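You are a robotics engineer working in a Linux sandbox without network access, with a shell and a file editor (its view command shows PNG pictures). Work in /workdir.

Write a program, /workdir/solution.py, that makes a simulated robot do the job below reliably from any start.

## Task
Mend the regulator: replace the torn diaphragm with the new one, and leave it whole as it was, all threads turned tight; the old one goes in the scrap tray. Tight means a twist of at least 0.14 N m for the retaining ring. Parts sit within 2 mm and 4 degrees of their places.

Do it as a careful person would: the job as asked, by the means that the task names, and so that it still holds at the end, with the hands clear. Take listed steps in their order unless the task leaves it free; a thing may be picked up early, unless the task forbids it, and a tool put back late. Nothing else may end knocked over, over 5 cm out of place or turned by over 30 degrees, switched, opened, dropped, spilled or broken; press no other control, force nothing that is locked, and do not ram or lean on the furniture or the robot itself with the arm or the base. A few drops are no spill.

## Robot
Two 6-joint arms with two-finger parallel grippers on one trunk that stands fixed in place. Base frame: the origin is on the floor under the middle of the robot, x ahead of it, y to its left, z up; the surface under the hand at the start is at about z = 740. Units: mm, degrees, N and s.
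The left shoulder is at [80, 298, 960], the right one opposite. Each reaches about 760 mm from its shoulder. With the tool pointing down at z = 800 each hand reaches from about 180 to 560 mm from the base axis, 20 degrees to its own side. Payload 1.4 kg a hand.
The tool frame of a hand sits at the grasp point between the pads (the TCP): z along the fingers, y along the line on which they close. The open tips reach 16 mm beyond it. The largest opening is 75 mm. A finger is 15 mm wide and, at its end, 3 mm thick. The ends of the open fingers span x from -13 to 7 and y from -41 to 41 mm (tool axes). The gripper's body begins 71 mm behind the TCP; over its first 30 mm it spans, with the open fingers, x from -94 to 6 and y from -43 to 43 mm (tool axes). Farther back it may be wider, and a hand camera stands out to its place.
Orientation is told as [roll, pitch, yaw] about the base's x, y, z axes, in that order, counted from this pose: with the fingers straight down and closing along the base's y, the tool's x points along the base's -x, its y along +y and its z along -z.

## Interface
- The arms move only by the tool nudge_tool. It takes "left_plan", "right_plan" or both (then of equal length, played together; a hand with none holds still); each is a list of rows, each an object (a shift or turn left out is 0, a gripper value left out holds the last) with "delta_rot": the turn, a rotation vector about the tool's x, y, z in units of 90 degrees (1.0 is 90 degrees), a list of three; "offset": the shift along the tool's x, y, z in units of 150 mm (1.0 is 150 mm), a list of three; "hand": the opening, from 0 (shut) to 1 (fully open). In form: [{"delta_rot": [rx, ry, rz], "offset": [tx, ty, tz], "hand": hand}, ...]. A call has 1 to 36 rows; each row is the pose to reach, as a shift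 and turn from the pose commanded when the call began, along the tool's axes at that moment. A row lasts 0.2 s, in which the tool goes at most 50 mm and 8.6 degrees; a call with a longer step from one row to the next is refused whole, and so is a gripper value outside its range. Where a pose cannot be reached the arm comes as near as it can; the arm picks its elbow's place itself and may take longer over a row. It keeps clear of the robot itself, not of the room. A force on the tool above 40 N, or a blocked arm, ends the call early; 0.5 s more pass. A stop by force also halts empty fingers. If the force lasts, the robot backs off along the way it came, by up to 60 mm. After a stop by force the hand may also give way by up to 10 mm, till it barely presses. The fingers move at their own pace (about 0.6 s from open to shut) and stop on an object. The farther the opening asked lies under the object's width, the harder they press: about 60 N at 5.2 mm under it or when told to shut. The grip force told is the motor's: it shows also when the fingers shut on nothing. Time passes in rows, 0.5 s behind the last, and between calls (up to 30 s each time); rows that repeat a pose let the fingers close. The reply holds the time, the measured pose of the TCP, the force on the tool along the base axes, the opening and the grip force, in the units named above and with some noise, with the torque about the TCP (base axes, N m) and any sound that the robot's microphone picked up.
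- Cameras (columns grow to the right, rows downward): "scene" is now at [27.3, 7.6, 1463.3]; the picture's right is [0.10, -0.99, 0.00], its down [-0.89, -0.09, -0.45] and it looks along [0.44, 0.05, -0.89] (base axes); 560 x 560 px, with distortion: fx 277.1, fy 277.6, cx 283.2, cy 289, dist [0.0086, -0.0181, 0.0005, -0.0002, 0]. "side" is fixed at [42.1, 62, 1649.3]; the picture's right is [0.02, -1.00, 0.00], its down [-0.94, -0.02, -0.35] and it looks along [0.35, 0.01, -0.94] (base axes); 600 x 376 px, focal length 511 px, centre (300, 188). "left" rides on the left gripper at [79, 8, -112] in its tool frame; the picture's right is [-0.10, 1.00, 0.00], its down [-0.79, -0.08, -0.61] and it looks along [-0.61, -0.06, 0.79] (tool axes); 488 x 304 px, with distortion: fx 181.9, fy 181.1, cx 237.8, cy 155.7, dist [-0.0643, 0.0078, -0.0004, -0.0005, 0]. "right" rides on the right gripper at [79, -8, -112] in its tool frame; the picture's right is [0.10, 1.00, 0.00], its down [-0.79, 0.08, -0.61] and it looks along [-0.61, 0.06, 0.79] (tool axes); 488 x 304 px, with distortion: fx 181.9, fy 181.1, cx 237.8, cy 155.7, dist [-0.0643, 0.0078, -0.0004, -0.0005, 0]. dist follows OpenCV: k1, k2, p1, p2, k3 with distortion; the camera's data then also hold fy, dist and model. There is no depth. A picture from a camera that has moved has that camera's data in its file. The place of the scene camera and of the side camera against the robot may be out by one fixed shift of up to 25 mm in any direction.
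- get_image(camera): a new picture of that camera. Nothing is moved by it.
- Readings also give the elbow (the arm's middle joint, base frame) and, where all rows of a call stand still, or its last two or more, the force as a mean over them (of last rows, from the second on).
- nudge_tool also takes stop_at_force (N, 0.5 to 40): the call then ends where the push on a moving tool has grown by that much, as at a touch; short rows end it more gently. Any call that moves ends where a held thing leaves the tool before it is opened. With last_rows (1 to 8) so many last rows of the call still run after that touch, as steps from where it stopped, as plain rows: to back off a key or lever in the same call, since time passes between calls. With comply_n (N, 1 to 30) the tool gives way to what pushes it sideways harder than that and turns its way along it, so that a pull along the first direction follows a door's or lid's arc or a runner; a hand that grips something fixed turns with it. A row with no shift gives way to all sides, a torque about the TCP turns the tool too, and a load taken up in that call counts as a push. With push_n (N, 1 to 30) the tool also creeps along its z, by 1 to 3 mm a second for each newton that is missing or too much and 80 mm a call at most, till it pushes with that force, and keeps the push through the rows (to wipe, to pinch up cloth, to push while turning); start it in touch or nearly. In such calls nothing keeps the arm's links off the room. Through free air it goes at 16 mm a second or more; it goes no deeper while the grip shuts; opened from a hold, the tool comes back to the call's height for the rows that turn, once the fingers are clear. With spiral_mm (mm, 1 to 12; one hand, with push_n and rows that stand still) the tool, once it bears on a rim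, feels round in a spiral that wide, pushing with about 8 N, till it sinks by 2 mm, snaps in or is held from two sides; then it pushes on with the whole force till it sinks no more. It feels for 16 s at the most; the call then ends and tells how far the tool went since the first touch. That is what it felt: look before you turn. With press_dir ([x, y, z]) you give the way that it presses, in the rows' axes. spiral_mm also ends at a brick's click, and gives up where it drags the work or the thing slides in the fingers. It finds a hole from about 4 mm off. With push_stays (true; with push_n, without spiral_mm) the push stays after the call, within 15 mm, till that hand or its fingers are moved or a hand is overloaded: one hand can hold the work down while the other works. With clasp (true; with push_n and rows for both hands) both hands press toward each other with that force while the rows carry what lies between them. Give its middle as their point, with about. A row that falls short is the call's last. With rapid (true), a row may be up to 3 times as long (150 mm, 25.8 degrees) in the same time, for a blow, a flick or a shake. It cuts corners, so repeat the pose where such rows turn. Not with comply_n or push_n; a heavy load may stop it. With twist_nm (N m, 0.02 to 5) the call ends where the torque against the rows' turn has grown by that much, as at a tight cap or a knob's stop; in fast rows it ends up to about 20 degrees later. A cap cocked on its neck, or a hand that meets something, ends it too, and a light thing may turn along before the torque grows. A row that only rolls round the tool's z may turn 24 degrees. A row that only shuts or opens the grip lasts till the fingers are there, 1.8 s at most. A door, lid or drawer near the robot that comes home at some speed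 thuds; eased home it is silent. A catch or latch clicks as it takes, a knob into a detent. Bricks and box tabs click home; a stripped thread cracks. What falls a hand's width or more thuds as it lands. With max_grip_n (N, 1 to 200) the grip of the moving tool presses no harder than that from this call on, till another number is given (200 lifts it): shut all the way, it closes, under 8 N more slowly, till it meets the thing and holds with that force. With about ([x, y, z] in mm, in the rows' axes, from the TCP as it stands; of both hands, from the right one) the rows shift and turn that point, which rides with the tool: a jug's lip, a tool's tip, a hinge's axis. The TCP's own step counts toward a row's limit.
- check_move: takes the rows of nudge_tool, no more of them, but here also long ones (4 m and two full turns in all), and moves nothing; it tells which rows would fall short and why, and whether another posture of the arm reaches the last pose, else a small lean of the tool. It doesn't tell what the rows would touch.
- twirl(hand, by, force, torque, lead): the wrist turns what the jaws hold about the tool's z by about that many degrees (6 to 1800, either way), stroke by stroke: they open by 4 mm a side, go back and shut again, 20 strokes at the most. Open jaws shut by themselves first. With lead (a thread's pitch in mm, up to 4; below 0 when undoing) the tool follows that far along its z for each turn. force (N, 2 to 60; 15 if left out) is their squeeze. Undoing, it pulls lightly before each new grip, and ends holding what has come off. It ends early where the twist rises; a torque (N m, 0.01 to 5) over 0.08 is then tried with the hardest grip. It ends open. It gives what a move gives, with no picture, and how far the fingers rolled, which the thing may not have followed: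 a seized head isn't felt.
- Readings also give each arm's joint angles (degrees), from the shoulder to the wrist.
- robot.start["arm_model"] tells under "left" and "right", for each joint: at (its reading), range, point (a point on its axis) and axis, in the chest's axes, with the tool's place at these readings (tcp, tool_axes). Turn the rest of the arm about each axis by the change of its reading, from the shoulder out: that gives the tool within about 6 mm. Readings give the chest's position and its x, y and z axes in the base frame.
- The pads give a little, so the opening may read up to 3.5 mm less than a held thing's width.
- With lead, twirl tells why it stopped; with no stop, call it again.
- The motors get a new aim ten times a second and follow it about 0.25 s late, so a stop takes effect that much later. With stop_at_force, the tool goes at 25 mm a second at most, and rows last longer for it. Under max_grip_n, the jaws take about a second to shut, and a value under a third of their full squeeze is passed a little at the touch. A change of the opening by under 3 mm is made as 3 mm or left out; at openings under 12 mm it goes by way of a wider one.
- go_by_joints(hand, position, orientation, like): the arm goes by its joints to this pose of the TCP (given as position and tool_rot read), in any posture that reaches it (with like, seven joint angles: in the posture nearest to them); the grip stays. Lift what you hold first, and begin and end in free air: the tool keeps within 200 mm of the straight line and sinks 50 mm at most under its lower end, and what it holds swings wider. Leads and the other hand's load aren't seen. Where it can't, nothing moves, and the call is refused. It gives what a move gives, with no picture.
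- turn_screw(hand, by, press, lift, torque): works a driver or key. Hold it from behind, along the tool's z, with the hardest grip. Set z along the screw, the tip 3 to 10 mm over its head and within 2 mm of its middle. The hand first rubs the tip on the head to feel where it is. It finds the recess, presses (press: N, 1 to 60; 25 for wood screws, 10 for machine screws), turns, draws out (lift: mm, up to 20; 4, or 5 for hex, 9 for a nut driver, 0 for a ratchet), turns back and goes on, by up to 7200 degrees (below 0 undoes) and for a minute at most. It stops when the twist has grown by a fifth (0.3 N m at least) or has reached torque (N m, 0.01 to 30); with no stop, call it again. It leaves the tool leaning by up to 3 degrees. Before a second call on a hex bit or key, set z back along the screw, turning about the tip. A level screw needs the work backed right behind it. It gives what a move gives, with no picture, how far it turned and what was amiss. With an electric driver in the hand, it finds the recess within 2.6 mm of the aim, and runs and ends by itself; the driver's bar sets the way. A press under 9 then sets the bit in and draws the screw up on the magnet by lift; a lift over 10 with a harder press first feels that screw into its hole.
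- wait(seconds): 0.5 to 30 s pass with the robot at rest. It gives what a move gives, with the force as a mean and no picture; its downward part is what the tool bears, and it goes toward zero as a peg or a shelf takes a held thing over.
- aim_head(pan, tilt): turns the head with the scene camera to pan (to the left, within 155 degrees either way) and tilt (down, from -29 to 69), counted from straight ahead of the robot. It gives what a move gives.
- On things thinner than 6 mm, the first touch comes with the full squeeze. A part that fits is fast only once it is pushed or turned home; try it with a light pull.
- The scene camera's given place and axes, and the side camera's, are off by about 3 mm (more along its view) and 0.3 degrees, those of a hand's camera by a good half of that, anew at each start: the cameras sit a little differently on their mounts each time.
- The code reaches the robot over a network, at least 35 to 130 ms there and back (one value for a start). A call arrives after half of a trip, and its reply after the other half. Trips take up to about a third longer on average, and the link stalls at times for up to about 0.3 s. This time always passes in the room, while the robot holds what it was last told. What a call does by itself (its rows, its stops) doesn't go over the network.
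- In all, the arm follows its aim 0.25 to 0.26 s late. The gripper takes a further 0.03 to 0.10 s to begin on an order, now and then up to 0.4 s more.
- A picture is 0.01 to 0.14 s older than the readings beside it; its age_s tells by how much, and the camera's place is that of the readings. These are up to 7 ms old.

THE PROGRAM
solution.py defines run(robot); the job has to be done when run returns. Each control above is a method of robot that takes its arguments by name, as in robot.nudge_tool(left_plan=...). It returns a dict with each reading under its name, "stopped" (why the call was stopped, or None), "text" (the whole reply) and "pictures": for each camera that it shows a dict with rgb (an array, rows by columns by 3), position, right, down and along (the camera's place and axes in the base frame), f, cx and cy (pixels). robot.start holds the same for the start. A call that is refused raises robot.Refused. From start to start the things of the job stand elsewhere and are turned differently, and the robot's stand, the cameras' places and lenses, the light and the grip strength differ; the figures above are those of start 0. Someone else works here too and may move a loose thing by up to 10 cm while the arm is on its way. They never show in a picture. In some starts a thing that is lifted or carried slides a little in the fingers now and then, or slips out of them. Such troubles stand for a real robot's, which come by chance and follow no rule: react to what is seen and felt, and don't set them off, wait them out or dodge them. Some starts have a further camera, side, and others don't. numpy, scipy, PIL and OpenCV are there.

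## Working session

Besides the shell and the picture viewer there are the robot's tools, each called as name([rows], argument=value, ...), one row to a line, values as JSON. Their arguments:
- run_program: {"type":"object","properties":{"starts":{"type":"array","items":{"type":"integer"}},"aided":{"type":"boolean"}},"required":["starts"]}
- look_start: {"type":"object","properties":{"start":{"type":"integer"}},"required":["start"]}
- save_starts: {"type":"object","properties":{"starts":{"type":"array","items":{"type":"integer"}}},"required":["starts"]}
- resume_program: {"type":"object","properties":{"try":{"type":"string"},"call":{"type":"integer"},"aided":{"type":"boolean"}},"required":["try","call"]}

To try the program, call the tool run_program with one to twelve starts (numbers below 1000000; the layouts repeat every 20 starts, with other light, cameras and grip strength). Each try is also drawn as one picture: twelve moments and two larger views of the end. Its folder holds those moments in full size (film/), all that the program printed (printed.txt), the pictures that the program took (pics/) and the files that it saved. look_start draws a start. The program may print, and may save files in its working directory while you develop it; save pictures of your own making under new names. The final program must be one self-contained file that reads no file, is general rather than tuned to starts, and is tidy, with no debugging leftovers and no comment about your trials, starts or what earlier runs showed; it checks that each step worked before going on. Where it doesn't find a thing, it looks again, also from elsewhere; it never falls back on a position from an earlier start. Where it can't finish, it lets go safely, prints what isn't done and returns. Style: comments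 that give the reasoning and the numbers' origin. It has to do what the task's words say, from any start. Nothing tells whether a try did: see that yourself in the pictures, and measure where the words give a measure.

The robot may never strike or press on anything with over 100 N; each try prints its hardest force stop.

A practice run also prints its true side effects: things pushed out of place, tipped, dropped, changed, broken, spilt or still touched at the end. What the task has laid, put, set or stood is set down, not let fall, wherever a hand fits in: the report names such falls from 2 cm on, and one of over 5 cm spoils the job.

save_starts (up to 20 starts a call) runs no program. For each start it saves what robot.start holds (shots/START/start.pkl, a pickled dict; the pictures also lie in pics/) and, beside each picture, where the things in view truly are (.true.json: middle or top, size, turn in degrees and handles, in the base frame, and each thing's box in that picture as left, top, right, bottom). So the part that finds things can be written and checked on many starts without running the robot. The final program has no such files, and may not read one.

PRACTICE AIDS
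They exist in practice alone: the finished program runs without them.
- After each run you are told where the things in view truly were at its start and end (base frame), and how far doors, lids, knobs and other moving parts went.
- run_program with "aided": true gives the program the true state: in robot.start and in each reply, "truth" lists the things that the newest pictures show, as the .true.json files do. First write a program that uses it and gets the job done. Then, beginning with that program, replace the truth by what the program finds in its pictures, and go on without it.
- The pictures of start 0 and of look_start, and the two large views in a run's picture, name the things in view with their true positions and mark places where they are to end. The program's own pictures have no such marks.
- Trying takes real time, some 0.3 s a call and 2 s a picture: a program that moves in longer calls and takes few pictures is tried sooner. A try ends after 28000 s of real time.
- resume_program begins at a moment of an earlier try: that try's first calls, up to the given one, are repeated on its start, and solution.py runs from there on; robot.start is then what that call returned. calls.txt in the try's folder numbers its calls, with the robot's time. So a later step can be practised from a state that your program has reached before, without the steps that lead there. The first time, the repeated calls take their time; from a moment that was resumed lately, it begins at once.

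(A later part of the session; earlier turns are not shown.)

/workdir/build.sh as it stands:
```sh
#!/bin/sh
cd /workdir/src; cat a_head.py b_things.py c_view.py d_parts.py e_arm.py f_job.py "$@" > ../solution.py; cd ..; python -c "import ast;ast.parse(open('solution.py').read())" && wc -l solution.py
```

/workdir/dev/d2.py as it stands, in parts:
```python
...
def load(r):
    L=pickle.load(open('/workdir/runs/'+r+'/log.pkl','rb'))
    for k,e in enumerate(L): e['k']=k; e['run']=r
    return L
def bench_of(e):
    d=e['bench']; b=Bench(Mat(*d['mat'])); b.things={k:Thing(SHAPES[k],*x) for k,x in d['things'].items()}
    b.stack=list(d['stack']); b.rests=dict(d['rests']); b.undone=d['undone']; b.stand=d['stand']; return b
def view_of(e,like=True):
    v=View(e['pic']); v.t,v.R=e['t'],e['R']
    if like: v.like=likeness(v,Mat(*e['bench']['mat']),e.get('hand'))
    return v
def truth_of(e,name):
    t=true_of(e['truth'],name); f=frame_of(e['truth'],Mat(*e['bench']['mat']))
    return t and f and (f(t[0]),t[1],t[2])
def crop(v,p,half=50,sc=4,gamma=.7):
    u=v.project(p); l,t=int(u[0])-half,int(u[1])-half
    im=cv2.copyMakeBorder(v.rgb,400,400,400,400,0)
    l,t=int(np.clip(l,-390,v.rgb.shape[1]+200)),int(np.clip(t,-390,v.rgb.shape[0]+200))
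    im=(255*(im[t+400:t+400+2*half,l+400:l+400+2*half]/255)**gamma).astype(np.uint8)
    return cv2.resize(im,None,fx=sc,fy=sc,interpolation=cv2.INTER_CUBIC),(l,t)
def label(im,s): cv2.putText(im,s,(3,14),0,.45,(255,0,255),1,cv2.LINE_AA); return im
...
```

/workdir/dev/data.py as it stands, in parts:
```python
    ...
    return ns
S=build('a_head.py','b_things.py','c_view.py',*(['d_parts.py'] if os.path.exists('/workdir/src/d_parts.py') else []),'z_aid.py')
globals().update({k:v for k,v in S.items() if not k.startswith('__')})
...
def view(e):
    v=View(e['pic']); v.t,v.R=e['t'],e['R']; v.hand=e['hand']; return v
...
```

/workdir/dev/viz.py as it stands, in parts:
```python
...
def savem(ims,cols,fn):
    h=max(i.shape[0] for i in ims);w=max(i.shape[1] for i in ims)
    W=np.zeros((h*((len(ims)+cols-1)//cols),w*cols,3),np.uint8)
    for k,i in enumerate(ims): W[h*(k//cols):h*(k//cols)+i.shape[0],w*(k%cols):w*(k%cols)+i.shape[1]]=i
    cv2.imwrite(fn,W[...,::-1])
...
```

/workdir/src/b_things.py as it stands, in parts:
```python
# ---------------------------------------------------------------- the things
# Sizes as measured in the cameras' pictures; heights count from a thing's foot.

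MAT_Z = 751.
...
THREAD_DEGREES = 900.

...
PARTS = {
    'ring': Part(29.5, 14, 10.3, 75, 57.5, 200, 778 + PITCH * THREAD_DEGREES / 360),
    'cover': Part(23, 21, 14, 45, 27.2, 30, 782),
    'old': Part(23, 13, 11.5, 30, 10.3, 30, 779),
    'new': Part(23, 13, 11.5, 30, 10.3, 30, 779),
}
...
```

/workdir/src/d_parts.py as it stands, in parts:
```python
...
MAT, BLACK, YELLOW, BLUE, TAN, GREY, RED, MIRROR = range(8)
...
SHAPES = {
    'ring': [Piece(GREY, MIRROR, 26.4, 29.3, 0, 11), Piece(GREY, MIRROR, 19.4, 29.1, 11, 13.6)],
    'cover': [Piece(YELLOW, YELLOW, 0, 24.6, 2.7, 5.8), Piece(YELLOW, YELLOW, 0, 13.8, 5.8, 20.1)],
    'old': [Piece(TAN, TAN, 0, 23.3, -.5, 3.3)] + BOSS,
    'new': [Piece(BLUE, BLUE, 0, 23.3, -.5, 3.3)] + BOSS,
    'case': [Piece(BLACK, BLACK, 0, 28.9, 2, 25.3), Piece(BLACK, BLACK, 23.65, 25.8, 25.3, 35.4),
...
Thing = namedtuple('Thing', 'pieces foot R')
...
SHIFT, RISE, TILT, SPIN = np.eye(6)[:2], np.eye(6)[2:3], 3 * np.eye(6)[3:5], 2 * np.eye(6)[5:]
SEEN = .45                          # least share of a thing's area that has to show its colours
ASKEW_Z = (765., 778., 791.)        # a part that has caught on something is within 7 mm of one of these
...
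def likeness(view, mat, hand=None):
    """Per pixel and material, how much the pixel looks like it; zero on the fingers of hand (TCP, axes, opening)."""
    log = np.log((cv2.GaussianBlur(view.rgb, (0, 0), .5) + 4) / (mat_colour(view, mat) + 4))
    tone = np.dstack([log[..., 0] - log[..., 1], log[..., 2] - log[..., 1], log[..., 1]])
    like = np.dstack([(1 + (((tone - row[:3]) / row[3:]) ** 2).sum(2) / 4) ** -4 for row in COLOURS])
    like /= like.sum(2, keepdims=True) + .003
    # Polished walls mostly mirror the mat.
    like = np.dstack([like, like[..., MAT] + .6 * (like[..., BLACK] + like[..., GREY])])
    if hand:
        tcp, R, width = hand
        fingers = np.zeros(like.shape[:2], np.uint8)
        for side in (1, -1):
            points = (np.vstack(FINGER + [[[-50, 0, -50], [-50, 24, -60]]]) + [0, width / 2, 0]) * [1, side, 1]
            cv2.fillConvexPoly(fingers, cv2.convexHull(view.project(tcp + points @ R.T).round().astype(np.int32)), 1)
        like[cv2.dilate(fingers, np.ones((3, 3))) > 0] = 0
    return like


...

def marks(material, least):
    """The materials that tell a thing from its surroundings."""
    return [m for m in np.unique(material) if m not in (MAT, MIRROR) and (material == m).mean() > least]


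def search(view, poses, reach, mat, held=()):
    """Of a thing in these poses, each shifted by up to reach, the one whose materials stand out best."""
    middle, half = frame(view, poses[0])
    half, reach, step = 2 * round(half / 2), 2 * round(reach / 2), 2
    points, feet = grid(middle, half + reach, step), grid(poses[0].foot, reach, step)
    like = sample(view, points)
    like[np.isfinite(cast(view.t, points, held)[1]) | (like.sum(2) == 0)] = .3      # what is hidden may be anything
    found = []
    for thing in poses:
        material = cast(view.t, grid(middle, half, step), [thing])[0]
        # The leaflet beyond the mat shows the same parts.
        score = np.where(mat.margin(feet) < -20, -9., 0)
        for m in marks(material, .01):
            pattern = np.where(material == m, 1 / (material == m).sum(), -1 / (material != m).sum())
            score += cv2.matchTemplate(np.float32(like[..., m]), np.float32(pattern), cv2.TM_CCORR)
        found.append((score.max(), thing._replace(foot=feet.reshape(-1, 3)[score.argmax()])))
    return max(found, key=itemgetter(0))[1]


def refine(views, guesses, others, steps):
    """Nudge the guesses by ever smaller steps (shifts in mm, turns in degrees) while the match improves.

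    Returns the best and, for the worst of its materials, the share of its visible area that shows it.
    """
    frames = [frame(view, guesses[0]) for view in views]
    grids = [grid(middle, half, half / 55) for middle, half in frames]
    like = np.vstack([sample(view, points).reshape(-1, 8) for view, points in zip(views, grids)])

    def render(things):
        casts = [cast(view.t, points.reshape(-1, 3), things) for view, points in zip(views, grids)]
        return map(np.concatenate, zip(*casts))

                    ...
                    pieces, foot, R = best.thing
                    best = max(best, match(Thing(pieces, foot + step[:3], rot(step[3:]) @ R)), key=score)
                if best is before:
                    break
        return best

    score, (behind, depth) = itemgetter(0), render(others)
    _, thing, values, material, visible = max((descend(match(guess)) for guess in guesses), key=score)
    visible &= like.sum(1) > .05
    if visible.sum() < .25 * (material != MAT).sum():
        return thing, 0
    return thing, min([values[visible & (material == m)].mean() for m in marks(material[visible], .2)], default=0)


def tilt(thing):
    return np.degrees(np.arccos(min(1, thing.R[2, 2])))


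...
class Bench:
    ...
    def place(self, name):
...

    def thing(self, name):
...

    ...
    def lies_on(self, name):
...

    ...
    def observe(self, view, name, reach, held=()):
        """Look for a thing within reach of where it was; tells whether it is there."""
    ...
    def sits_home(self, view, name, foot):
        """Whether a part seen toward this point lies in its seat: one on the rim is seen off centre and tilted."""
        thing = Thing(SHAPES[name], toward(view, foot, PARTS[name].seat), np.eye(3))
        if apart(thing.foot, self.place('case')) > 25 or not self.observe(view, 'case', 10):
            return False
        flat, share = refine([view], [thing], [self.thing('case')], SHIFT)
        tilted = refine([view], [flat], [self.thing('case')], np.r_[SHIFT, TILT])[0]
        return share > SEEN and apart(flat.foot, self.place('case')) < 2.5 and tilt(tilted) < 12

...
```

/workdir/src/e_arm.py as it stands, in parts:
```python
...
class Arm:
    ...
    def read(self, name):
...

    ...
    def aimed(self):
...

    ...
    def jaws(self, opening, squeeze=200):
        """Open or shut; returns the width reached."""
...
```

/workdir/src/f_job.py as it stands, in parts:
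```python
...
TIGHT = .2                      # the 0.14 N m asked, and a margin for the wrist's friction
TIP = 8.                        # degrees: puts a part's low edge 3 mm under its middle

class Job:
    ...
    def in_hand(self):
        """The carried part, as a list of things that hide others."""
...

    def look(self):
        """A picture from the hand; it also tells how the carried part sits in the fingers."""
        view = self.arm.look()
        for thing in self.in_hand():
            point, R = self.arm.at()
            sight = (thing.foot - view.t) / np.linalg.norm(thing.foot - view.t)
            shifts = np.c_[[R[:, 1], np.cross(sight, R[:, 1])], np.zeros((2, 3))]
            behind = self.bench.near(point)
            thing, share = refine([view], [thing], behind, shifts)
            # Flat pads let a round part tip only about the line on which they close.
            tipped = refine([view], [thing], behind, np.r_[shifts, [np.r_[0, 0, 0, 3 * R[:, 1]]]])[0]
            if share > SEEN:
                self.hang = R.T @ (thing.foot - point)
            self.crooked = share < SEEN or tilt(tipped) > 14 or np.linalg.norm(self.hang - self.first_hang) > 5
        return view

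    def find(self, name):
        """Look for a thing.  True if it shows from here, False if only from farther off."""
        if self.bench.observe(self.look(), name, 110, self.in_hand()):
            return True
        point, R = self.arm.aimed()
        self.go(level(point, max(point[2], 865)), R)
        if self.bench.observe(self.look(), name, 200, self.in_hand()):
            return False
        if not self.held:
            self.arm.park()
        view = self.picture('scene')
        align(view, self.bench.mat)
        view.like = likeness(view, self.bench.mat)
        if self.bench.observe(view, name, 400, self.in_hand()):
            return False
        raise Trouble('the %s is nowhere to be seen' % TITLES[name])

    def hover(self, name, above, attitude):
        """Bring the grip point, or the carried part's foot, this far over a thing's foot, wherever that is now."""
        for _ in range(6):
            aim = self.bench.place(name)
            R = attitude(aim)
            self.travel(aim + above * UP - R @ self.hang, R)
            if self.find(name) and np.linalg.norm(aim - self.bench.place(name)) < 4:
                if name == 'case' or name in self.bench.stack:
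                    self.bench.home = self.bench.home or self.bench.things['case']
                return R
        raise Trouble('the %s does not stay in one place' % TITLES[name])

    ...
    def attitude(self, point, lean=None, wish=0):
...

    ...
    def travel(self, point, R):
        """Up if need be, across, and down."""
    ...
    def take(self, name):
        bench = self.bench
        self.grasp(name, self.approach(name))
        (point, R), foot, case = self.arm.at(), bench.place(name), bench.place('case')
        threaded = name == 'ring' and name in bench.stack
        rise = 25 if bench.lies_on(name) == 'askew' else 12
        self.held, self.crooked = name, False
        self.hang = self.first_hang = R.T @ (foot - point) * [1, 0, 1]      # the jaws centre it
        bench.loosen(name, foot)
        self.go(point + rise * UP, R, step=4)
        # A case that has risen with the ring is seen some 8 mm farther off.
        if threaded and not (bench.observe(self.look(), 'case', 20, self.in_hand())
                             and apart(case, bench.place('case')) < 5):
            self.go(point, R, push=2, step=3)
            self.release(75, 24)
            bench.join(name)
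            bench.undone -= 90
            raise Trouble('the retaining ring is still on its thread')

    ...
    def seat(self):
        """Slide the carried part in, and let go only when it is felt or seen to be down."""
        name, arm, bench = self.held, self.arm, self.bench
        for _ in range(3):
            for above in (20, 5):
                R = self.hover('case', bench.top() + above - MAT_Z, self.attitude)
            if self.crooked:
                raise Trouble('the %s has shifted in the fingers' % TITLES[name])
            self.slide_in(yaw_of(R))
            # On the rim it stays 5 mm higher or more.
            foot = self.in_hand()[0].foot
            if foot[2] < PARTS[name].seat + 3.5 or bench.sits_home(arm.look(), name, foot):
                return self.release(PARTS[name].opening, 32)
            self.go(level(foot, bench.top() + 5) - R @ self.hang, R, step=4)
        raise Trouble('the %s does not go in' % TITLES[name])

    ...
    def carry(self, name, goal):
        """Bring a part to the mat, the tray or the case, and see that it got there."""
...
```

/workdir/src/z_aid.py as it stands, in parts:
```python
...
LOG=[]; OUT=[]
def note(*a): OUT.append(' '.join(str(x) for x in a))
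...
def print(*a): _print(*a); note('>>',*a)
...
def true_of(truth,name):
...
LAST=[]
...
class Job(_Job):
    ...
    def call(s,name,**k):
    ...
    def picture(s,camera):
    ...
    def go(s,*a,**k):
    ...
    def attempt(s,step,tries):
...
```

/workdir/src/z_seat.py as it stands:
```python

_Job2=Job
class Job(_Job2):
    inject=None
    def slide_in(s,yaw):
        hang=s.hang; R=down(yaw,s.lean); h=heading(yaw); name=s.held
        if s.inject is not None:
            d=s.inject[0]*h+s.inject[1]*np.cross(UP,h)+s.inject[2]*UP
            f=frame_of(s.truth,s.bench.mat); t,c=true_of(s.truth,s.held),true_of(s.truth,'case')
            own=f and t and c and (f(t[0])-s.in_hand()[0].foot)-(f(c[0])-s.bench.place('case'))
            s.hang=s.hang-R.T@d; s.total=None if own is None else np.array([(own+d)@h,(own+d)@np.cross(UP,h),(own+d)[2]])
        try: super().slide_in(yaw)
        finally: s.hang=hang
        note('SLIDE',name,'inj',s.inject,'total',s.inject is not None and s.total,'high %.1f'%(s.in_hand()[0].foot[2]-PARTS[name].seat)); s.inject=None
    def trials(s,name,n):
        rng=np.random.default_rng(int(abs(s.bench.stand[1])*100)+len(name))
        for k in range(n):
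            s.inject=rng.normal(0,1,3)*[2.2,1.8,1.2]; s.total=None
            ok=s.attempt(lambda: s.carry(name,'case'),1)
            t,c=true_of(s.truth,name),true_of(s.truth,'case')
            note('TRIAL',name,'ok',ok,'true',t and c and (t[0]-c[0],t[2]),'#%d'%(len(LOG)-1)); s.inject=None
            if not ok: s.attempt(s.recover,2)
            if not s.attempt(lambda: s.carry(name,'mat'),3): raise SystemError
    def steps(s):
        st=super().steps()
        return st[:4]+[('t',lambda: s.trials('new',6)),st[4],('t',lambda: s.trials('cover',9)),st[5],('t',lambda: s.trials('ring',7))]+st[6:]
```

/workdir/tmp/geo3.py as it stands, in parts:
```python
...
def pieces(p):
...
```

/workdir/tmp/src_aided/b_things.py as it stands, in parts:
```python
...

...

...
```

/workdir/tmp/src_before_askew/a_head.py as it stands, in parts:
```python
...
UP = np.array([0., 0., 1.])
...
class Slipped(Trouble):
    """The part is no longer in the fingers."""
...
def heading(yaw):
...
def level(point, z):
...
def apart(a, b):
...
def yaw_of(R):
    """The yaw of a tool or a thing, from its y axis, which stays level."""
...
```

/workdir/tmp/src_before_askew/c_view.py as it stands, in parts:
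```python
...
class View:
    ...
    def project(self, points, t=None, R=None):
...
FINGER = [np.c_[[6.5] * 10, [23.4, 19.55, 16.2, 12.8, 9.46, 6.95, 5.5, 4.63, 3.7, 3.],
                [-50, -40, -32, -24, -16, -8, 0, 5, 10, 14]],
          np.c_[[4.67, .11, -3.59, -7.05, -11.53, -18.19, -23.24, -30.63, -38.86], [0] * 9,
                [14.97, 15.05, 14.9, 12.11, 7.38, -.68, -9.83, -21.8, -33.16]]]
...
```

```bash
cd /workdir; python - <<'E'
def sub(fn,a,b,n=1):
    s=open(fn).read(); assert s.count(a)==n,(fn,a,s.count(a)); open(fn,'w').write(s.replace(a,b))
d='src/d_parts.py'
s=open(d).read(); a=s.index("    visible &= like.sum(1) > .05"); b=s.index("def tilt(")
s=s[:a]+'''    shown = like.sum(1) > .05
    visible, round_it = visible & shown, shown & ~visible
    if visible.sum() < .25 * (material != MAT).sum():
        return thing, 0
    return thing, min([values[visible & (material == m)].mean() - like[round_it & (behind != m), m].sum()
                       / max(1, round_it.sum()) for m in marks(material[visible], .2)], default=0)


'''+s[b:]
s=s.replace('''    Returns the best and, for the worst of its materials, the share of its visible area that shows it.
''','''    Returns the best and its contrast: for the worst of its main materials, the share of its own
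    area that shows it, less the share of its surroundings that does.
''')
open(d,'w').write(s)
E
cat > tmp/true.py <<'E'
import sys; sys.path.insert(0,'/workdir/dev')
from d2 import *
import d2,collections
_r=d2.refine; LAST=[]
def rf(*a): r=_r(*a); LAST.append(r); return r
d2.refine=rf
S=collections.defaultdict(list)
for r in sys.argv[1:]:
  L=load(r)
  for e in L[2:200]:
    if e['cam']=='scene' or 'hand' not in e: continue
    v=view_of(e)
    for n in ('ring','cover','old','new','case','tray'):
        b=bench_of(e); b.rests={k:('askew' if x=='neck' else x) for k,x in b.rests.items()}
        if n in b.stack or n==e['held']: continue
        t=truth_of(e,n)
        if not t or apart(t[0],e['hand'][0])>45 or t[2]>60: continue
        held=[]
        if e['held']: tcp,R,w=e['hand']; held=[Thing(SHAPES[e['held']],tcp+R@([.5,0,12]+e['hang']),np.eye(3))]
        b.observe(v,n,110,held); th,sh=LAST[-1]
        S[n].append((round(float(sh),2),r[9:],e['k']))
for n,s in S.items(): print(n,len(s),sorted(s)[:8])
E
(for t in false true; do python tmp/$t.py 021_start25 021_start28 022_start23; done > tmp/o1.txt 2>&1 &  for t in false true; do python tmp/$t.py 022_start30 024_start27 024_start32; done > tmp/o2.txt 2>&1; wait); cat tmp/o1.txt tmp/o2.txt
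```

```text
tray 45 [(0.57, '25', 62, [513.0, -134.0, 751.0]), (0.44, '25', 48, [527.0, -122.0, 751.0]), (0.38, '23', 104, [480.0, -103.0, 751.0]), (0.35, '23', 74, [484.0, -121.0, 751.0]), (0.28, '25', 54, [521.0, -121.0, 751.0]), (0.22, '25', 20, [516.0, -111.0, 751.0])]
new 5 [(0.0, '28', 36, [428.0, -86.0, 755.0]), (0.0, '28', 28, [391.0, 114.0, 778.0]), (0.0, '25', 36, [520.0, -173.0, 755.0]), (-0.0, '25', 26, [572.0, -11.0, 791.0]), (0.0, '23', 36, [473.0, -176.0, 755.0])]
ring 17 [(0.45, '23', 66, [245.0, -27.0, 765.0]), (0.44, '28', 36, [468.0, -138.0, 791.0]), (0.44, '23', 36, [576.0, -137.0, 751.0]), (0.43, '25', 36, [625.0, -136.0, 751.0]), (0.41, '23', 76, [424.0, -150.0, 765.0]), (0.38, '23', 98, [422.0, -146.0, 765.0])]
case 1 [(0.0, '25', 36, [633.0, -81.0, 751.0])]
cover 3 [(0.02, '23', 36, [526.0, -209.0, 791.0]), (0.0, '28', 38, [442.0, 263.0, 751.0]), (0.0, '25', 38, [556.0, 159.0, 751.0])]
old 35 [(0.03, '25', 50, [294.0, 82.0, 791.0]), (0.01, '28', 60, [515.0, 126.0, 791.0]), (0.01, '28', 48, [484.0, 74.0, 791.0]), (0.01, '25', 66, [573.0, -6.0, 791.0]), (0.01, '25', 44, [295.0, -2.0, 791.0]), (0.0, '28', 66, [400.0, 99.0, 765.0])]
case 209 [(-0.43, '28', 47), (0.0, '23', 141), (0.0, '23', 142), (0.0, '23', 143), (-0.0, '23', 150), (-0.0, '23', 160), (0.0, '23', 161), (-0.0, '25', 47)]
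ring 11 [(0.53, '25', 50), (0.55, '23', 24), (0.6, '25', 49), (0.7, '25', 24), (0.78, '28', 49), (0.8, '28', 24), (0.81, '28', 50), (0.82, '28', 54)]
cover 54 [(0.72, '23', 174), (0.73, '23', 172), (0.73, '23', 173), (0.74, '23', 171), (0.83, '23', 142), (0.83, '23', 150), (0.83, '23', 151), (0.83, '25', 47)]
tray 6 [(0.51, '25', 36), (0.53, '23', 36), (0.54, '28', 36), (0.63, '23', 35), (0.64, '28', 35), (0.66, '25', 35)]
old 3 [(0.8, '28', 36), (0.83, '23', 36), (0.83, '25', 36)]
new 57 [(0.73, '28', 41), (0.75, '28', 42), (0.82, '23', 81), (0.82, '23', 82), (0.83, '23', 121), (0.83, '23', 122), (0.84, '23', 51), (0.84, '23', 52)]
tray 50 [(0.33, '32', 20, [352.0, -119.0, 751.0]), (0.17, '32', 26, [365.0, -129.0, 751.0]), (0.05, '27', 24, [498.0, 66.0, 751.0]), (0.01, '32', 102, [497.0, -38.0, 751.0]), (0.01, '32', 50, [496.0, -37.0, 751.0]), (0.01, '32', 14, [163.0, 14.0, 751.0])]
new 7 [(0.0, '32', 36, [366.0, -185.0, 755.0]), (0.0, '30', 32, [430.0, -217.0, 755.0]), (0.0, '30', 28, [395.0, -26.0, 778.0]), (-0.0, '30', 26, [484.0, 24.0, 791.0]), (-0.0, '30', 24, [214.0, -116.0, 791.0]), (0.0, '27', 32, [370.0, -233.0, 755.0])]
case 3 [(0.43, '30', 32, [530.0, -221.0, 751.0]), (0.41, '27', 34, [259.0, 275.0, 751.0]), (0.0, '32', 36, [465.0, -67.0, 751.0])]
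ring 37 [(0.6, '30', 38, [352.0, 257.0, 791.0]), (0.59, '27', 84, [400.0, -79.0, 791.0]), (0.5, '27', 92, [423.0, -61.0, 778.0]), (0.49, '30', 106, [412.0, 278.0, 765.0]), (0.48, '30', 68, [392.0, 272.0, 778.0]), (0.48, '27', 62, [406.0, -184.0, 791.0])]
cover 37 [(0.01, '30', 86, [520.0, 44.0, 765.0]), (0.0, '32', 102, [361.0, -92.0, 765.0]), (0.0, '32', 98, [299.0, -180.0, 751.0]), (0.0, '32', 96, [299.0, -183.0, 751.0]), (0.0, '32', 92, [298.0, -180.0, 751.0]), (0.0, '32', 90, [303.0, -179.0, 751.0])]
old 41 [(-0.0, '32', 108, [369.0, 113.0, 751.0]), (0.0, '32', 104, [308.0, 304.0, 791.0]), (0.0, '32', 102, [326.0, 25.0, 778.0]), (-0.0, '32', 84, [295.0, -78.0, 751.0]), (0.0, '32', 82, [326.0, 22.0, 778.0]), (0.0, '32', 80, [326.0, 22.0, 778.0])]
case 345 [(-0.47, '27', 116), (-0.47, '27', 146), (-0.47, '27', 171), (-0.47, '27', 184), (-0.47, '27', 194), (-0.46, '27', 136), (-0.39, '27', 106), (-0.39, '27', 126)]
ring 3 [(0.65, '30', 24), (0.7, '32', 24), (0.88, '27', 24)]
cover 135 [(0.81, '30', 168), (0.82, '30', 151), (0.82, '30', 160), (0.82, '30', 162), (0.82, '30', 170), (0.82, '30', 171), (0.82, '30', 174), (0.82, '30', 175)]
tray 6 [(0.52, '30', 32), (0.53, '27', 32), (0.54, '32', 36), (0.62, '30', 31), (0.66, '27', 31), (0.67, '32', 35)]
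old 3 [(0.81, '30', 32), (0.82, '32', 36), (0.84, '27', 32)]
new 121 [(0.69, '30', 74), (0.7, '30', 84), (0.71, '30', 52), (0.71, '30', 63), (0.71, '30', 64), (0.71, '30', 73), (0.71, '30', 83), (0.71, '30', 115)]
```

```bash
cd /workdir; cat > tmp/h.py <<'E'
import sys; sys.path.insert(0,'/workdir/dev')
from d2 import *
ims=[]; ims2=[]; C={}
PAL=np.uint8([[120,140,170],[0,0,0],[255,255,0],[0,0,255],[200,160,100],[255,255,255],[255,0,0]])
for r,k,p in (('022_start30',38,[352,257,791]),('024_start27',84,[400,-79,791]),('024_start27',92,[423,-61,778]),('022_start23',76,[424,-150,765]),('021_start25',50,[374,44,751]),('022_start23',24,[461,129,751])):
    if r not in C: C={r:load(r)}
    e=C[r][k]; v=view_of(e); p=np.array(p,float)
    ims.append(label(crop(v,p+10*UP,60,2)[0],'%s %d'%(r,k))); v.rgb=(v.like[...,:7]@PAL.astype(np.float32)); ims2.append(crop(v,p+10*UP,60,2,1)[0])
savem(ims+ims2,6,'tmp/a.png')
E
python tmp/h.py
```

```text
(no output)
```

View /workdir/tmp/a.png

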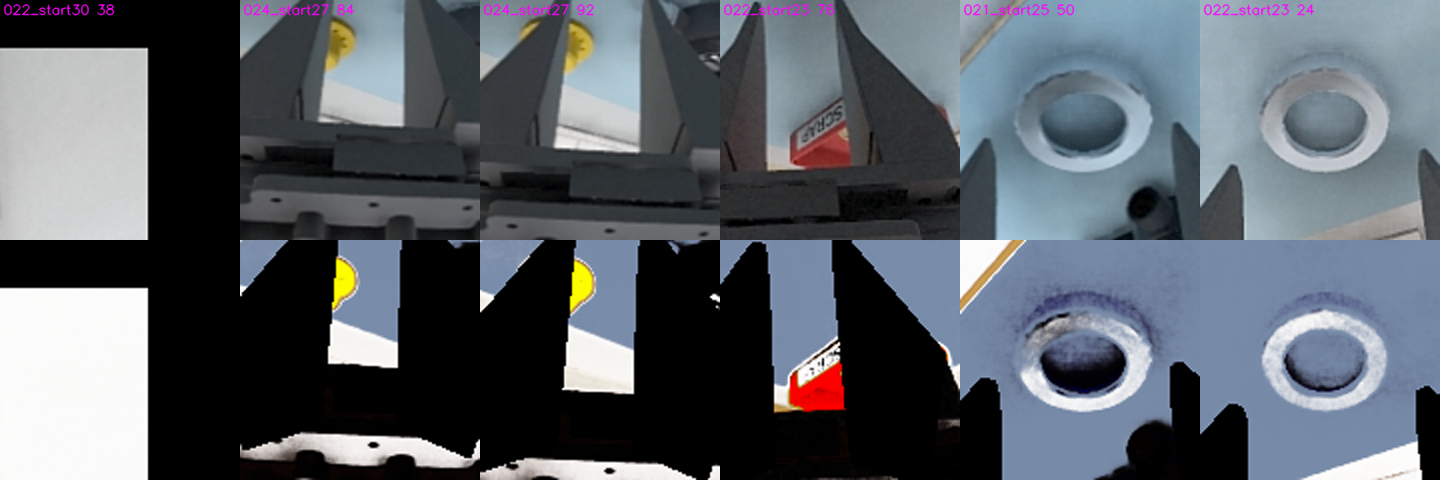

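```bash
cd /workdir; python - <<'E'
def sub(fn,a,b,n=1):
    s=open(fn).read(); assert s.count(a)==n,(fn,a,s.count(a)); open(fn,'w').write(s.replace(a,b))
d='src/d_parts.py'
s=open(d).read(); a=s.index("    shown = like.sum(1) > .05"); b=s.index("def tilt(")
s=s[:a]+'''    colour, shown = thing.pieces[0].face, like.sum(1) > .05
    own, round_it = shown & visible & (material == colour), shown & ~visible & (behind != colour)
    if not (own.any() and round_it.any()):
        return thing, 0
    return thing, (values[own].mean() - like[round_it, colour].mean()) * min(1, 2 * own.sum() / (material == colour).sum())


'''+s[b:]
s=s.replace('''    Returns the best and its contrast: for the worst of its main materials, the share of its own
    area that shows it, less the share of its surroundings that does.
''','''    Returns the best and its contrast: how much more it shows its own colour than its
    surroundings do, from 0 to 1, and less if over half of it is hidden.
''')
s=s.replace('''def marks(material, least):
    """The materials that tell a thing from its surroundings."""
    return [m for m in np.unique(material) if m not in (MAT, MIRROR) and (material == m).mean() > least]


''','')
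s=s.replace("for m in marks(material, .01):","for m in {m for m in np.unique(material) if (material == m).mean() > .01} - {MAT, MIRROR}:")
a=s.index("        fingers = np.zeros("); b=s.index("    return like\n")
s=s[:a]+'''        finger = np.vstack(FINGER + [[[-50, 0, -50], [-50, 24, -60]]]) + [0, width / 2, 0]
        body = np.array([[x, y, z] for x in (-50, 10) for y in (-60, 60) for z in (-64, -130)])
        hidden = np.zeros(like.shape[:2], np.uint8)
        for points in (finger, finger * [1, -1, 1], body):
            cv2.fillConvexPoly(hidden, cv2.convexHull(view.project(tcp + points @ R.T).round().astype(np.int32)), 1)
        like[cv2.dilate(hidden, np.ones((3, 3))) > 0] = 0
'''+s[b:]
s=s.replace("zero on the fingers of hand","zero on the hand")
s=s.replace('''SEEN = .45                          # least share of a thing's area that has to show its colours''','''SEEN = .4                           # least contrast; a thing in plain view has 0.55 to 0.9''')
s=s.replace('share','contrast')
s=s.replace("not self.observe(view, 'case', 10):","not self.observe(view, 'case', 10, [thing]):")
open(d,'w').write(s)
f='src/f_job.py'
s=open(f).read(); a=s.index('    def look(self'); b=s.index('    def find(self')
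s=s[:a]+s[a:b].replace('share','contrast')+s[b:]
open(f,'w').write(s)
sub(f,'''        for _ in range(6):
            aim = self.bench.place(name)
            R = attitude(aim)
            self.travel(aim + above * UP - R @ self.hang, R)
            if self.find(name) and np.linalg.norm(aim - self.bench.place(name)) < 4:
                if name == 'case' or name in self.bench.stack:
                    self.bench.home = self.bench.home or self.bench.things['case']
                return R
''','''        sure = True
        for _ in range(8):
            aim = self.bench.place(name)
            R = attitude(aim)
            point = aim + above * UP - R @ self.hang
            self.travel(point if sure else level(point, max(point[2], CLEAR_Z)), R)
            moved = np.linalg.norm(aim - self.bench.place(name)) if self.find(name) else np.inf
            if sure and moved < 4:
                if name == 'case' or name in self.bench.stack:
                    self.bench.home = self.bench.home or self.bench.things['case']
                return R
            sure = moved < 15
''')
sub(f,"moved = np.linalg.norm(aim - self.bench.place(name)) if self.find(name) else np.inf","seen = self.find(name)\n            moved = np.linalg.norm(aim - self.bench.place(name)) if seen else np.inf")
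s=open(f).read(); s=s.replace('835','CLEAR_Z').replace("TIP = 8.  ","CLEAR_Z = 835.                  # the fingers then clear any part, also one lying on the case\nTIP = 8.  "); open(f,'w').write(s)
sub(f,"PARTS[name].seat + 3.5 or","PARTS[name].seat + 2 or")
sub(f,"# On the rim it stays 5 mm higher or more.","# Caught on the rim it stays 3 to 9 mm higher.")
sub(f,'''        rise = 25 if bench.lies_on(name) == 'askew' else 12
''','''        rise = 25 if threaded or bench.lies_on(name) == 'askew' else 12
''')
sub(f,'''        # A case that has risen with the ring is seen some 8 mm farther off.
        if threaded and not (bench.observe(self.look(), 'case', 20, self.in_hand())
                             and apart(case, bench.place('case')) < 5):
''','''        # A case that has risen with the ring is seen some 20 mm farther off.
        if threaded and not (bench.observe(self.look(), 'case', 12, self.in_hand())
                             and apart(case, bench.place('case')) < 8):
''')
E
cat > tmp/h.py <<'E'
import sys; sys.path.insert(0,'/workdir/dev')
from d2 import *
ims=[]
for r,k in (('024_start27',84),('024_start27',10),('024_start32',40),('024_start32',211)):
    e=load(r)[k]; v=view_of(e); im=(255*(v.rgb/255)**.6).astype(np.uint8); m=(v.like.sum(2)==0).astype(np.uint8)
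    cv2.drawContours(im,cv2.findContours(m,cv2.RETR_LIST,cv2.CHAIN_APPROX_NONE)[0],-1,(255,0,255),1); ims.append(im)
savem(ims,2,'tmp/a.png')
E
python tmp/h.py; sed -i "s/if n in b.stack or n==e\['held'\]: continue/if n in b.stack or n==e['held'] or (n=='case' and any(x is None and k!=e['held'] for k,x in b.rests.items())): continue/" tmp/true.py
(for t in false true; do python tmp/$t.py 021_start25 021_start28 022_start23; done > tmp/o1.txt 2>&1 &  for t in false true; do python tmp/$t.py 022_start30 024_start27 024_start32; done > tmp/o2.txt 2>&1; wait); cat tmp/o1.txt tmp/o2.txt | cut -c1-220
```

```text
tray 45 [(0.42, '25', 62, [513.0, -134.0, 751.0]), (0.33, '25', 48, [527.0, -122.0, 751.0]), (0.3, '23', 104, [480.0, -103.0, 751.0]), (0.25, '25', 54, [521.0, -121.0, 751.0]), (0.24, '23', 74, [484.0, -121.0, 751.0]), (
new 5 [(0.0, '28', 36, [428.0, -86.0, 755.0]), (-0.0, '28', 28, [391.0, 114.0, 778.0]), (0.0, '25', 36, [520.0, -173.0, 755.0]), (-0.0, '25', 26, [572.0, -11.0, 791.0]), (0.0, '23', 36, [473.0, -176.0, 755.0])]
ring 17 [(0.54, '23', 108, [394.0, -119.0, 791.0]), (0.51, '23', 98, [395.0, -119.0, 791.0]), (0.45, '23', 66, [245.0, -27.0, 765.0]), (0.44, '28', 36, [468.0, -138.0, 791.0]), (0.44, '23', 36, [576.0, -137.0, 751.0]), (
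case 1 [(0.19, '25', 36, [632.0, -77.0, 751.0])]
cover 3 [(0.01, '23', 36, [526.0, -209.0, 791.0]), (-0.0, '28', 38, [442.0, 263.0, 751.0]), (0.0, '25', 38, [556.0, 159.0, 751.0])]
old 35 [(0.03, '25', 50, [294.0, 82.0, 791.0]), (0.01, '28', 60, [515.0, 126.0, 791.0]), (0.01, '28', 48, [484.0, 74.0, 791.0]), (0.01, '25', 66, [573.0, -6.0, 791.0]), (0.01, '25', 44, [295.0, -2.0, 791.0]), (0.0, '28',
case 188 [(0.24, '23', 161), (0.29, '23', 141), (0.35, '23', 142), (0.47, '23', 143), (0.59, '28', 48), (0.7, '23', 185), (0.71, '23', 187), (0.71, '23', 189)]
ring 11 [(0.53, '25', 50), (0.55, '23', 24), (0.6, '25', 49), (0.7, '25', 24), (0.78, '28', 49), (0.8, '28', 24), (0.81, '28', 50), (0.82, '28', 54)]
cover 54 [(0.72, '23', 174), (0.73, '23', 172), (0.73, '23', 173), (0.74, '23', 171), (0.83, '23', 142), (0.83, '23', 150), (0.83, '23', 151), (0.83, '25', 47)]
tray 6 [(0.51, '25', 36), (0.53, '23', 36), (0.54, '28', 36), (0.63, '23', 35), (0.64, '28', 35), (0.66, '25', 35)]
old 3 [(0.82, '28', 36), (0.83, '23', 36), (0.83, '25', 36)]
new 57 [(0.76, '28', 41), (0.76, '28', 42), (0.82, '23', 81), (0.82, '23', 82), (0.83, '23', 121), (0.83, '23', 122), (0.84, '23', 51), (0.84, '23', 52)]
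tray 50 [(0.33, '32', 20, [352.0, -119.0, 751.0]), (0.14, '32', 66, [366.0, -143.0, 751.0]), (0.12, '32', 26, [365.0, -129.0, 751.0]), (0.04, '27', 24, [498.0, 66.0, 751.0]), (0.01, '32', 14, [163.0, 14.0, 751.0]), (0.01
new 7 [(0.0, '32', 36, [366.0, -185.0, 755.0]), (0.0, '30', 32, [430.0, -217.0, 755.0]), (0.0, '30', 28, [395.0, -26.0, 778.0]), (-0.0, '30', 26, [484.0, 24.0, 791.0]), (-0.0, '30', 24, [214.0, -116.0, 791.0]), (0.0, '27
case 3 [(0.59, '27', 34, [139.0, 130.0, 751.0]), (0.3, '30', 32, [530.0, -221.0, 751.0]), (-0.0, '32', 36, [465.0, -67.0, 751.0])]
ring 37 [(0.6, '30', 38, [352.0, 257.0, 791.0]), (0.51, '27', 84, [403.0, -190.0, 791.0]), (0.49, '30', 106, [412.0, 278.0, 765.0]), (0.49, '27', 92, [441.0, -51.0, 765.0]), (0.48, '30', 68, [392.0, 272.0, 778.0]), (0.48
cover 37 [(0.01, '30', 86, [520.0, 44.0, 765.0]), (-0.0, '32', 102, [361.0, -92.0, 765.0]), (0.0, '32', 98, [299.0, -180.0, 751.0]), (0.0, '32', 96, [299.0, -183.0, 751.0]), (0.0, '32', 92, [298.0, -180.0, 751.0]), (-0.0
old 41 [(-0.0, '32', 108, [369.0, 113.0, 751.0]), (0.0, '32', 104, [308.0, 304.0, 791.0]), (0.0, '32', 102, [326.0, 25.0, 778.0]), (-0.0, '32', 84, [295.0, -78.0, 751.0]), (-0.0, '32', 82, [326.0, 22.0, 778.0]), (-0.0, '
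case 305 [(0.31, '32', 190), (0.37, '32', 180), (0.42, '32', 118), (0.44, '32', 131), (0.45, '32', 168), (0.47, '32', 108), (0.57, '27', 107), (0.57, '27', 127)]
ring 3 [(0.65, '30', 24), (0.7, '32', 24), (0.88, '27', 24)]
cover 135 [(0.81, '30', 168), (0.82, '30', 151), (0.82, '30', 160), (0.82, '30', 162), (0.82, '30', 170), (0.82, '30', 171), (0.82, '30', 174), (0.82, '30', 175)]
tray 6 [(0.52, '30', 32), (0.53, '27', 32), (0.54, '32', 36), (0.62, '30', 31), (0.66, '27', 31), (0.67, '32', 35)]
old 3 [(0.81, '30', 32), (0.82, '32', 36), (0.84, '27', 32)]
new 121 [(0.71, '30', 52), (0.72, '30', 51), (0.73, '30', 96), (0.74, '27', 87), (0.74, '27', 88), (0.74, '27', 98), (0.75, '27', 97), (0.75, '30', 83)]
```

View /workdir/tmp/a.png

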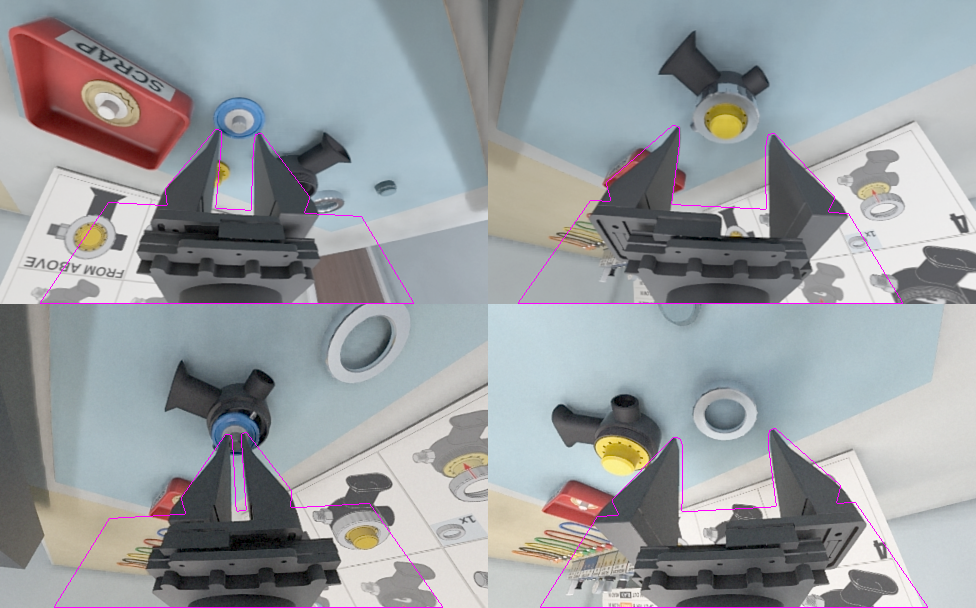

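```bash
cd /workdir; cat > tmp/h.py <<'E'
import sys; sys.path.insert(0,'/workdir/dev')
from d2 import *
import d2
_r=d2.refine; LAST=[]
def rf(*a): r=_r(*a); LAST.append(r); return r
d2.refine=rf
ims=[]; ims2=[]; L=load('024_start32')
PAL=np.uint8([[120,140,170],[0,0,0],[255,255,0],[0,0,255],[200,160,100],[255,255,255],[255,0,0]])
for k in (190,180,118,131,108):
    e=L[k]; v=view_of(e); b=bench_of(e); print(b.rests,b.stack,{n:b.place(n) for n in b.rests}); b.observe(v,'case',110); th,c=LAST[-1]; print(th.foot,yaw_of(th.R),c,truth_of(e,'case'))
    p=b.place('case'); ims.append(crop(v,p+10*UP,70,2)[0]); v.rgb=(v.like[...,:7]@PAL.astype(np.float32))+(1-v.like[...,:7].sum(2,keepdims=True))*[255,0,255]; ims2.append(crop(v,p+10*UP,70,2,1)[0])
savem(ims+ims2,5,'tmp/a.png')
E
python tmp/h.py
```

```text
{'ring': 'mat', 'old': 'tray', 'cover': 'askew'} ['new'] {'ring': array([361.52, 122.27, 751.  ]), 'old': array([ 366.6 , -185.12,  755.  ]), 'cover': array([322.39,  35.16, 791.  ])}
[327.82  29.44 751.  ] 34.5 0.3053922197791968 (array([326.62,  30.33, 751.  ]), 36.0, 0)
{'ring': 'mat', 'old': 'tray', 'cover': 'askew'} ['new'] {'ring': array([361.52, 122.27, 751.  ]), 'old': array([ 366.6 , -185.12,  755.  ]), 'cover': array([323.73,  34.06, 791.  ])}
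[327.82  28.94 751.  ] 33.0 0.3710936314148428 (array([327.21,  28.66, 751.  ]), 33.0, 0)
{'ring': 'mat', 'old': 'tray', 'cover': 'askew'} ['new'] {'ring': array([361.52, 122.27, 751.  ]), 'old': array([ 366.6 , -185.12,  755.  ]), 'cover': array([322.52,  31.23, 791.  ])}
[325.82  27.19 751.  ] 27.499999999999996 0.41955501357944025 (array([326.12,  26.47, 751.  ]), 28.0, 0)
{'ring': 'mat', 'old': 'tray', 'cover': 'askew'} ['new'] {'ring': array([361.52, 122.27, 751.  ]), 'old': array([ 366.6 , -185.12,  755.  ]), 'cover': array([328.34,  24.87, 778.  ])}
[327.32  26.94 751.  ] 30.5 0.43798915 (array([326.95,  26.71, 751.  ]), 29.0, 0)
{'ring': 'mat', 'cover': 'askew', 'old': 'tray'} ['new'] {'ring': array([361.52, 122.27, 751.  ]), 'cover': array([327.7 ,  23.25, 778.  ]), 'old': array([ 366.6 , -185.12,  755.  ])}
[326.07  25.94 751.  ] 26.0 0.471101 (array([326.45,  24.97, 751.  ]), 26.0, 0)
```

View /workdir/tmp/a.png

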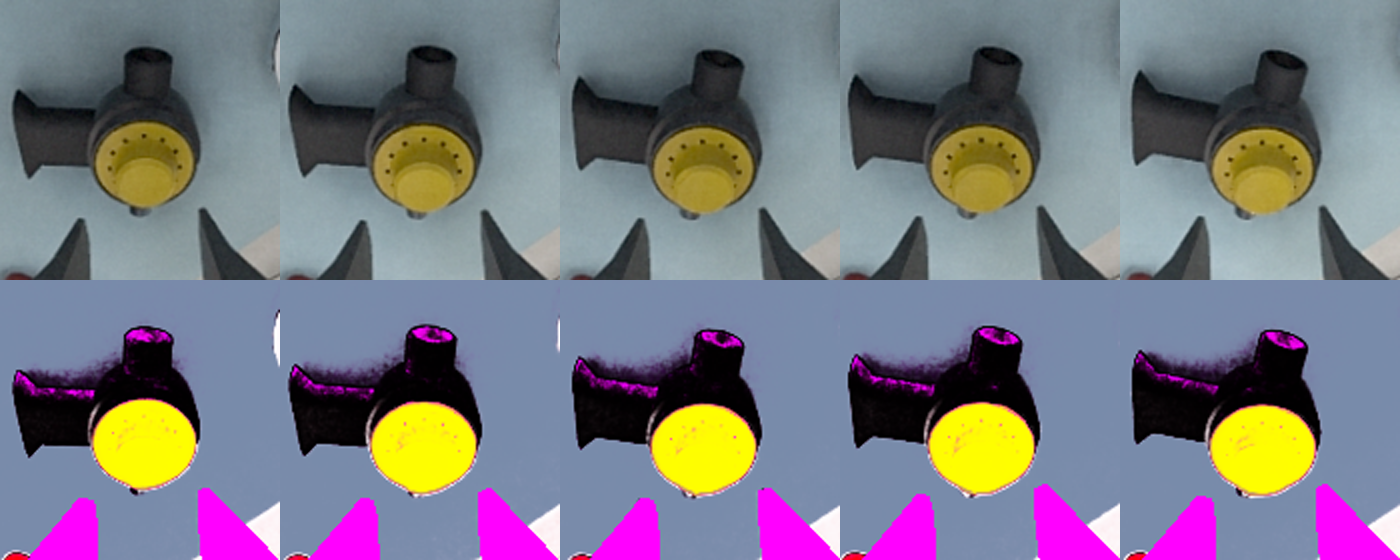

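```bash
cd /workdir; cat > tmp/h.py <<'E'
import sys; sys.path.insert(0,'/workdir/dev')
from d2 import *
import d2
src=open('src/d_parts.py').read(); a=src.index('def refine('); b=src.index('def tilt(')
exec(src[a:b].replace("    if not (own.any()","    print(values[own].mean(), like[round_it, colour].mean(), own.sum(), (material == colour).sum(), like[own].mean(0))\n    if not (own.any()"),d2.__dict__)
L=load('024_start32')
for k in (190,180,118,10):
    e=L[k]; v=view_of(e); b=bench_of(e);b.observe(v,'case',110)
E
python tmp/h.py
```

```text
0.8877002 0.0109290015 31 178 [0.07 0.89 0.   0.   0.   0.01 0.01 0.61]
0.9427407 0.010123795 38 191 [0.04 0.94 0.   0.   0.   0.01 0.   0.61]
0.9177599 0.010472171 40 173 [0.05 0.92 0.   0.   0.   0.01 0.01 0.61]
0.86101186 0.012789575 562 581 [0.1  0.86 0.   0.   0.   0.01 0.   0.62]
```

```bash
cd /workdir; sed -i 's/like\[own\].mean(0))/np.bincount(material), frames)/' tmp/h.py; python tmp/h.py
```

```text
0.8877002 0.0109290015 31 178 [11780   178     0   214     0    90     0    59] [(array([428.82,  33.44, 771.6 ]), np.float64(93.49485441085216))]
0.9427407 0.010123795 38 191 [11744   191     0   226     0   105     0    55] [(array([427.32,  32.94, 771.6 ]), np.float64(93.71051681208189))]
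0.9177599 0.010472171 40 173 [11795   173     0   210     0    85     0    58] [(array([427.82,  29.19, 771.6 ]), np.float64(94.1287737818986))]
0.86101186 0.012789575 562 581 [10209   581   614     0     0   689     0   228] [(array([333.07,  17.19, 776.55]), np.float64(88.46391789788163))]
```

```bash
cd /workdir; python - <<'E'
s=open('src/z_seat.py').read()
s=s.replace("if not s.attempt(lambda: s.carry(name,'mat'),3): raise SystemError","if not s.attempt(s.take_ring_off if name=='ring' else lambda: s.carry(name,'mat'),3): raise SystemError")
s=s[:s.index('    def steps(s)')]+'''    def steps(s):
        st=super().steps()
        return st[:6]+[('t',lambda: s.trials('ring',12))]+st[6:]
'''
open('src/z_seat.py','w').write(s)
open('src/z_drop.py','w').write('''

_Job2=Job
class Job(_Job2):
    drop=None
    def slide_in(s,yaw):
        if s.drop is None: return super().slide_in(yaw)
        d,s.drop=s.drop,None; p,R=s.arm.aimed(); s.go(p+d,R); s.arm.jaws(PARTS[s.held].opening); s.call('wait',seconds=1); s.picture(s.arm.side)
        t,c=true_of(s.truth,s.held),true_of(s.truth,'case'); note('DROP',s.held,d,'true',t and c and (t[0]-c[0],t[2]),'#%d'%(len(LOG)-1)); raise Slipped('dropped')
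    def trials(s,name,n):
        rng=np.random.default_rng(int(abs(s.bench.stand[1])*100)+len(name))
        for k in range(n):
            s.drop=heading(rng.uniform(0,360))*rng.uniform(3,22)+UP*rng.uniform(0,4)
            ok=s.attempt(lambda: s.carry(name,'case'),5)
            t,c=true_of(s.truth,name),true_of(s.truth,'case')
            note('TRIAL',name,'ok',ok,'true',t and c and (t[0]-c[0],t[2]),'#%d'%(len(LOG)-1))
            if not ok or not s.attempt(s.take_ring_off if name=='ring' else lambda: s.carry(name,'mat'),3): raise SystemError
    def steps(s):
        st=super().steps()
        return st[:4]+[('t',lambda: s.trials('new',4)),st[4],('t',lambda: s.trials('cover',4)),st[5],('t',lambda: s.trials('ring',4))]+st[6:]
''')
E
./build.sh z_aid.py z_seat.py
```

```text
1356 solution.py
```

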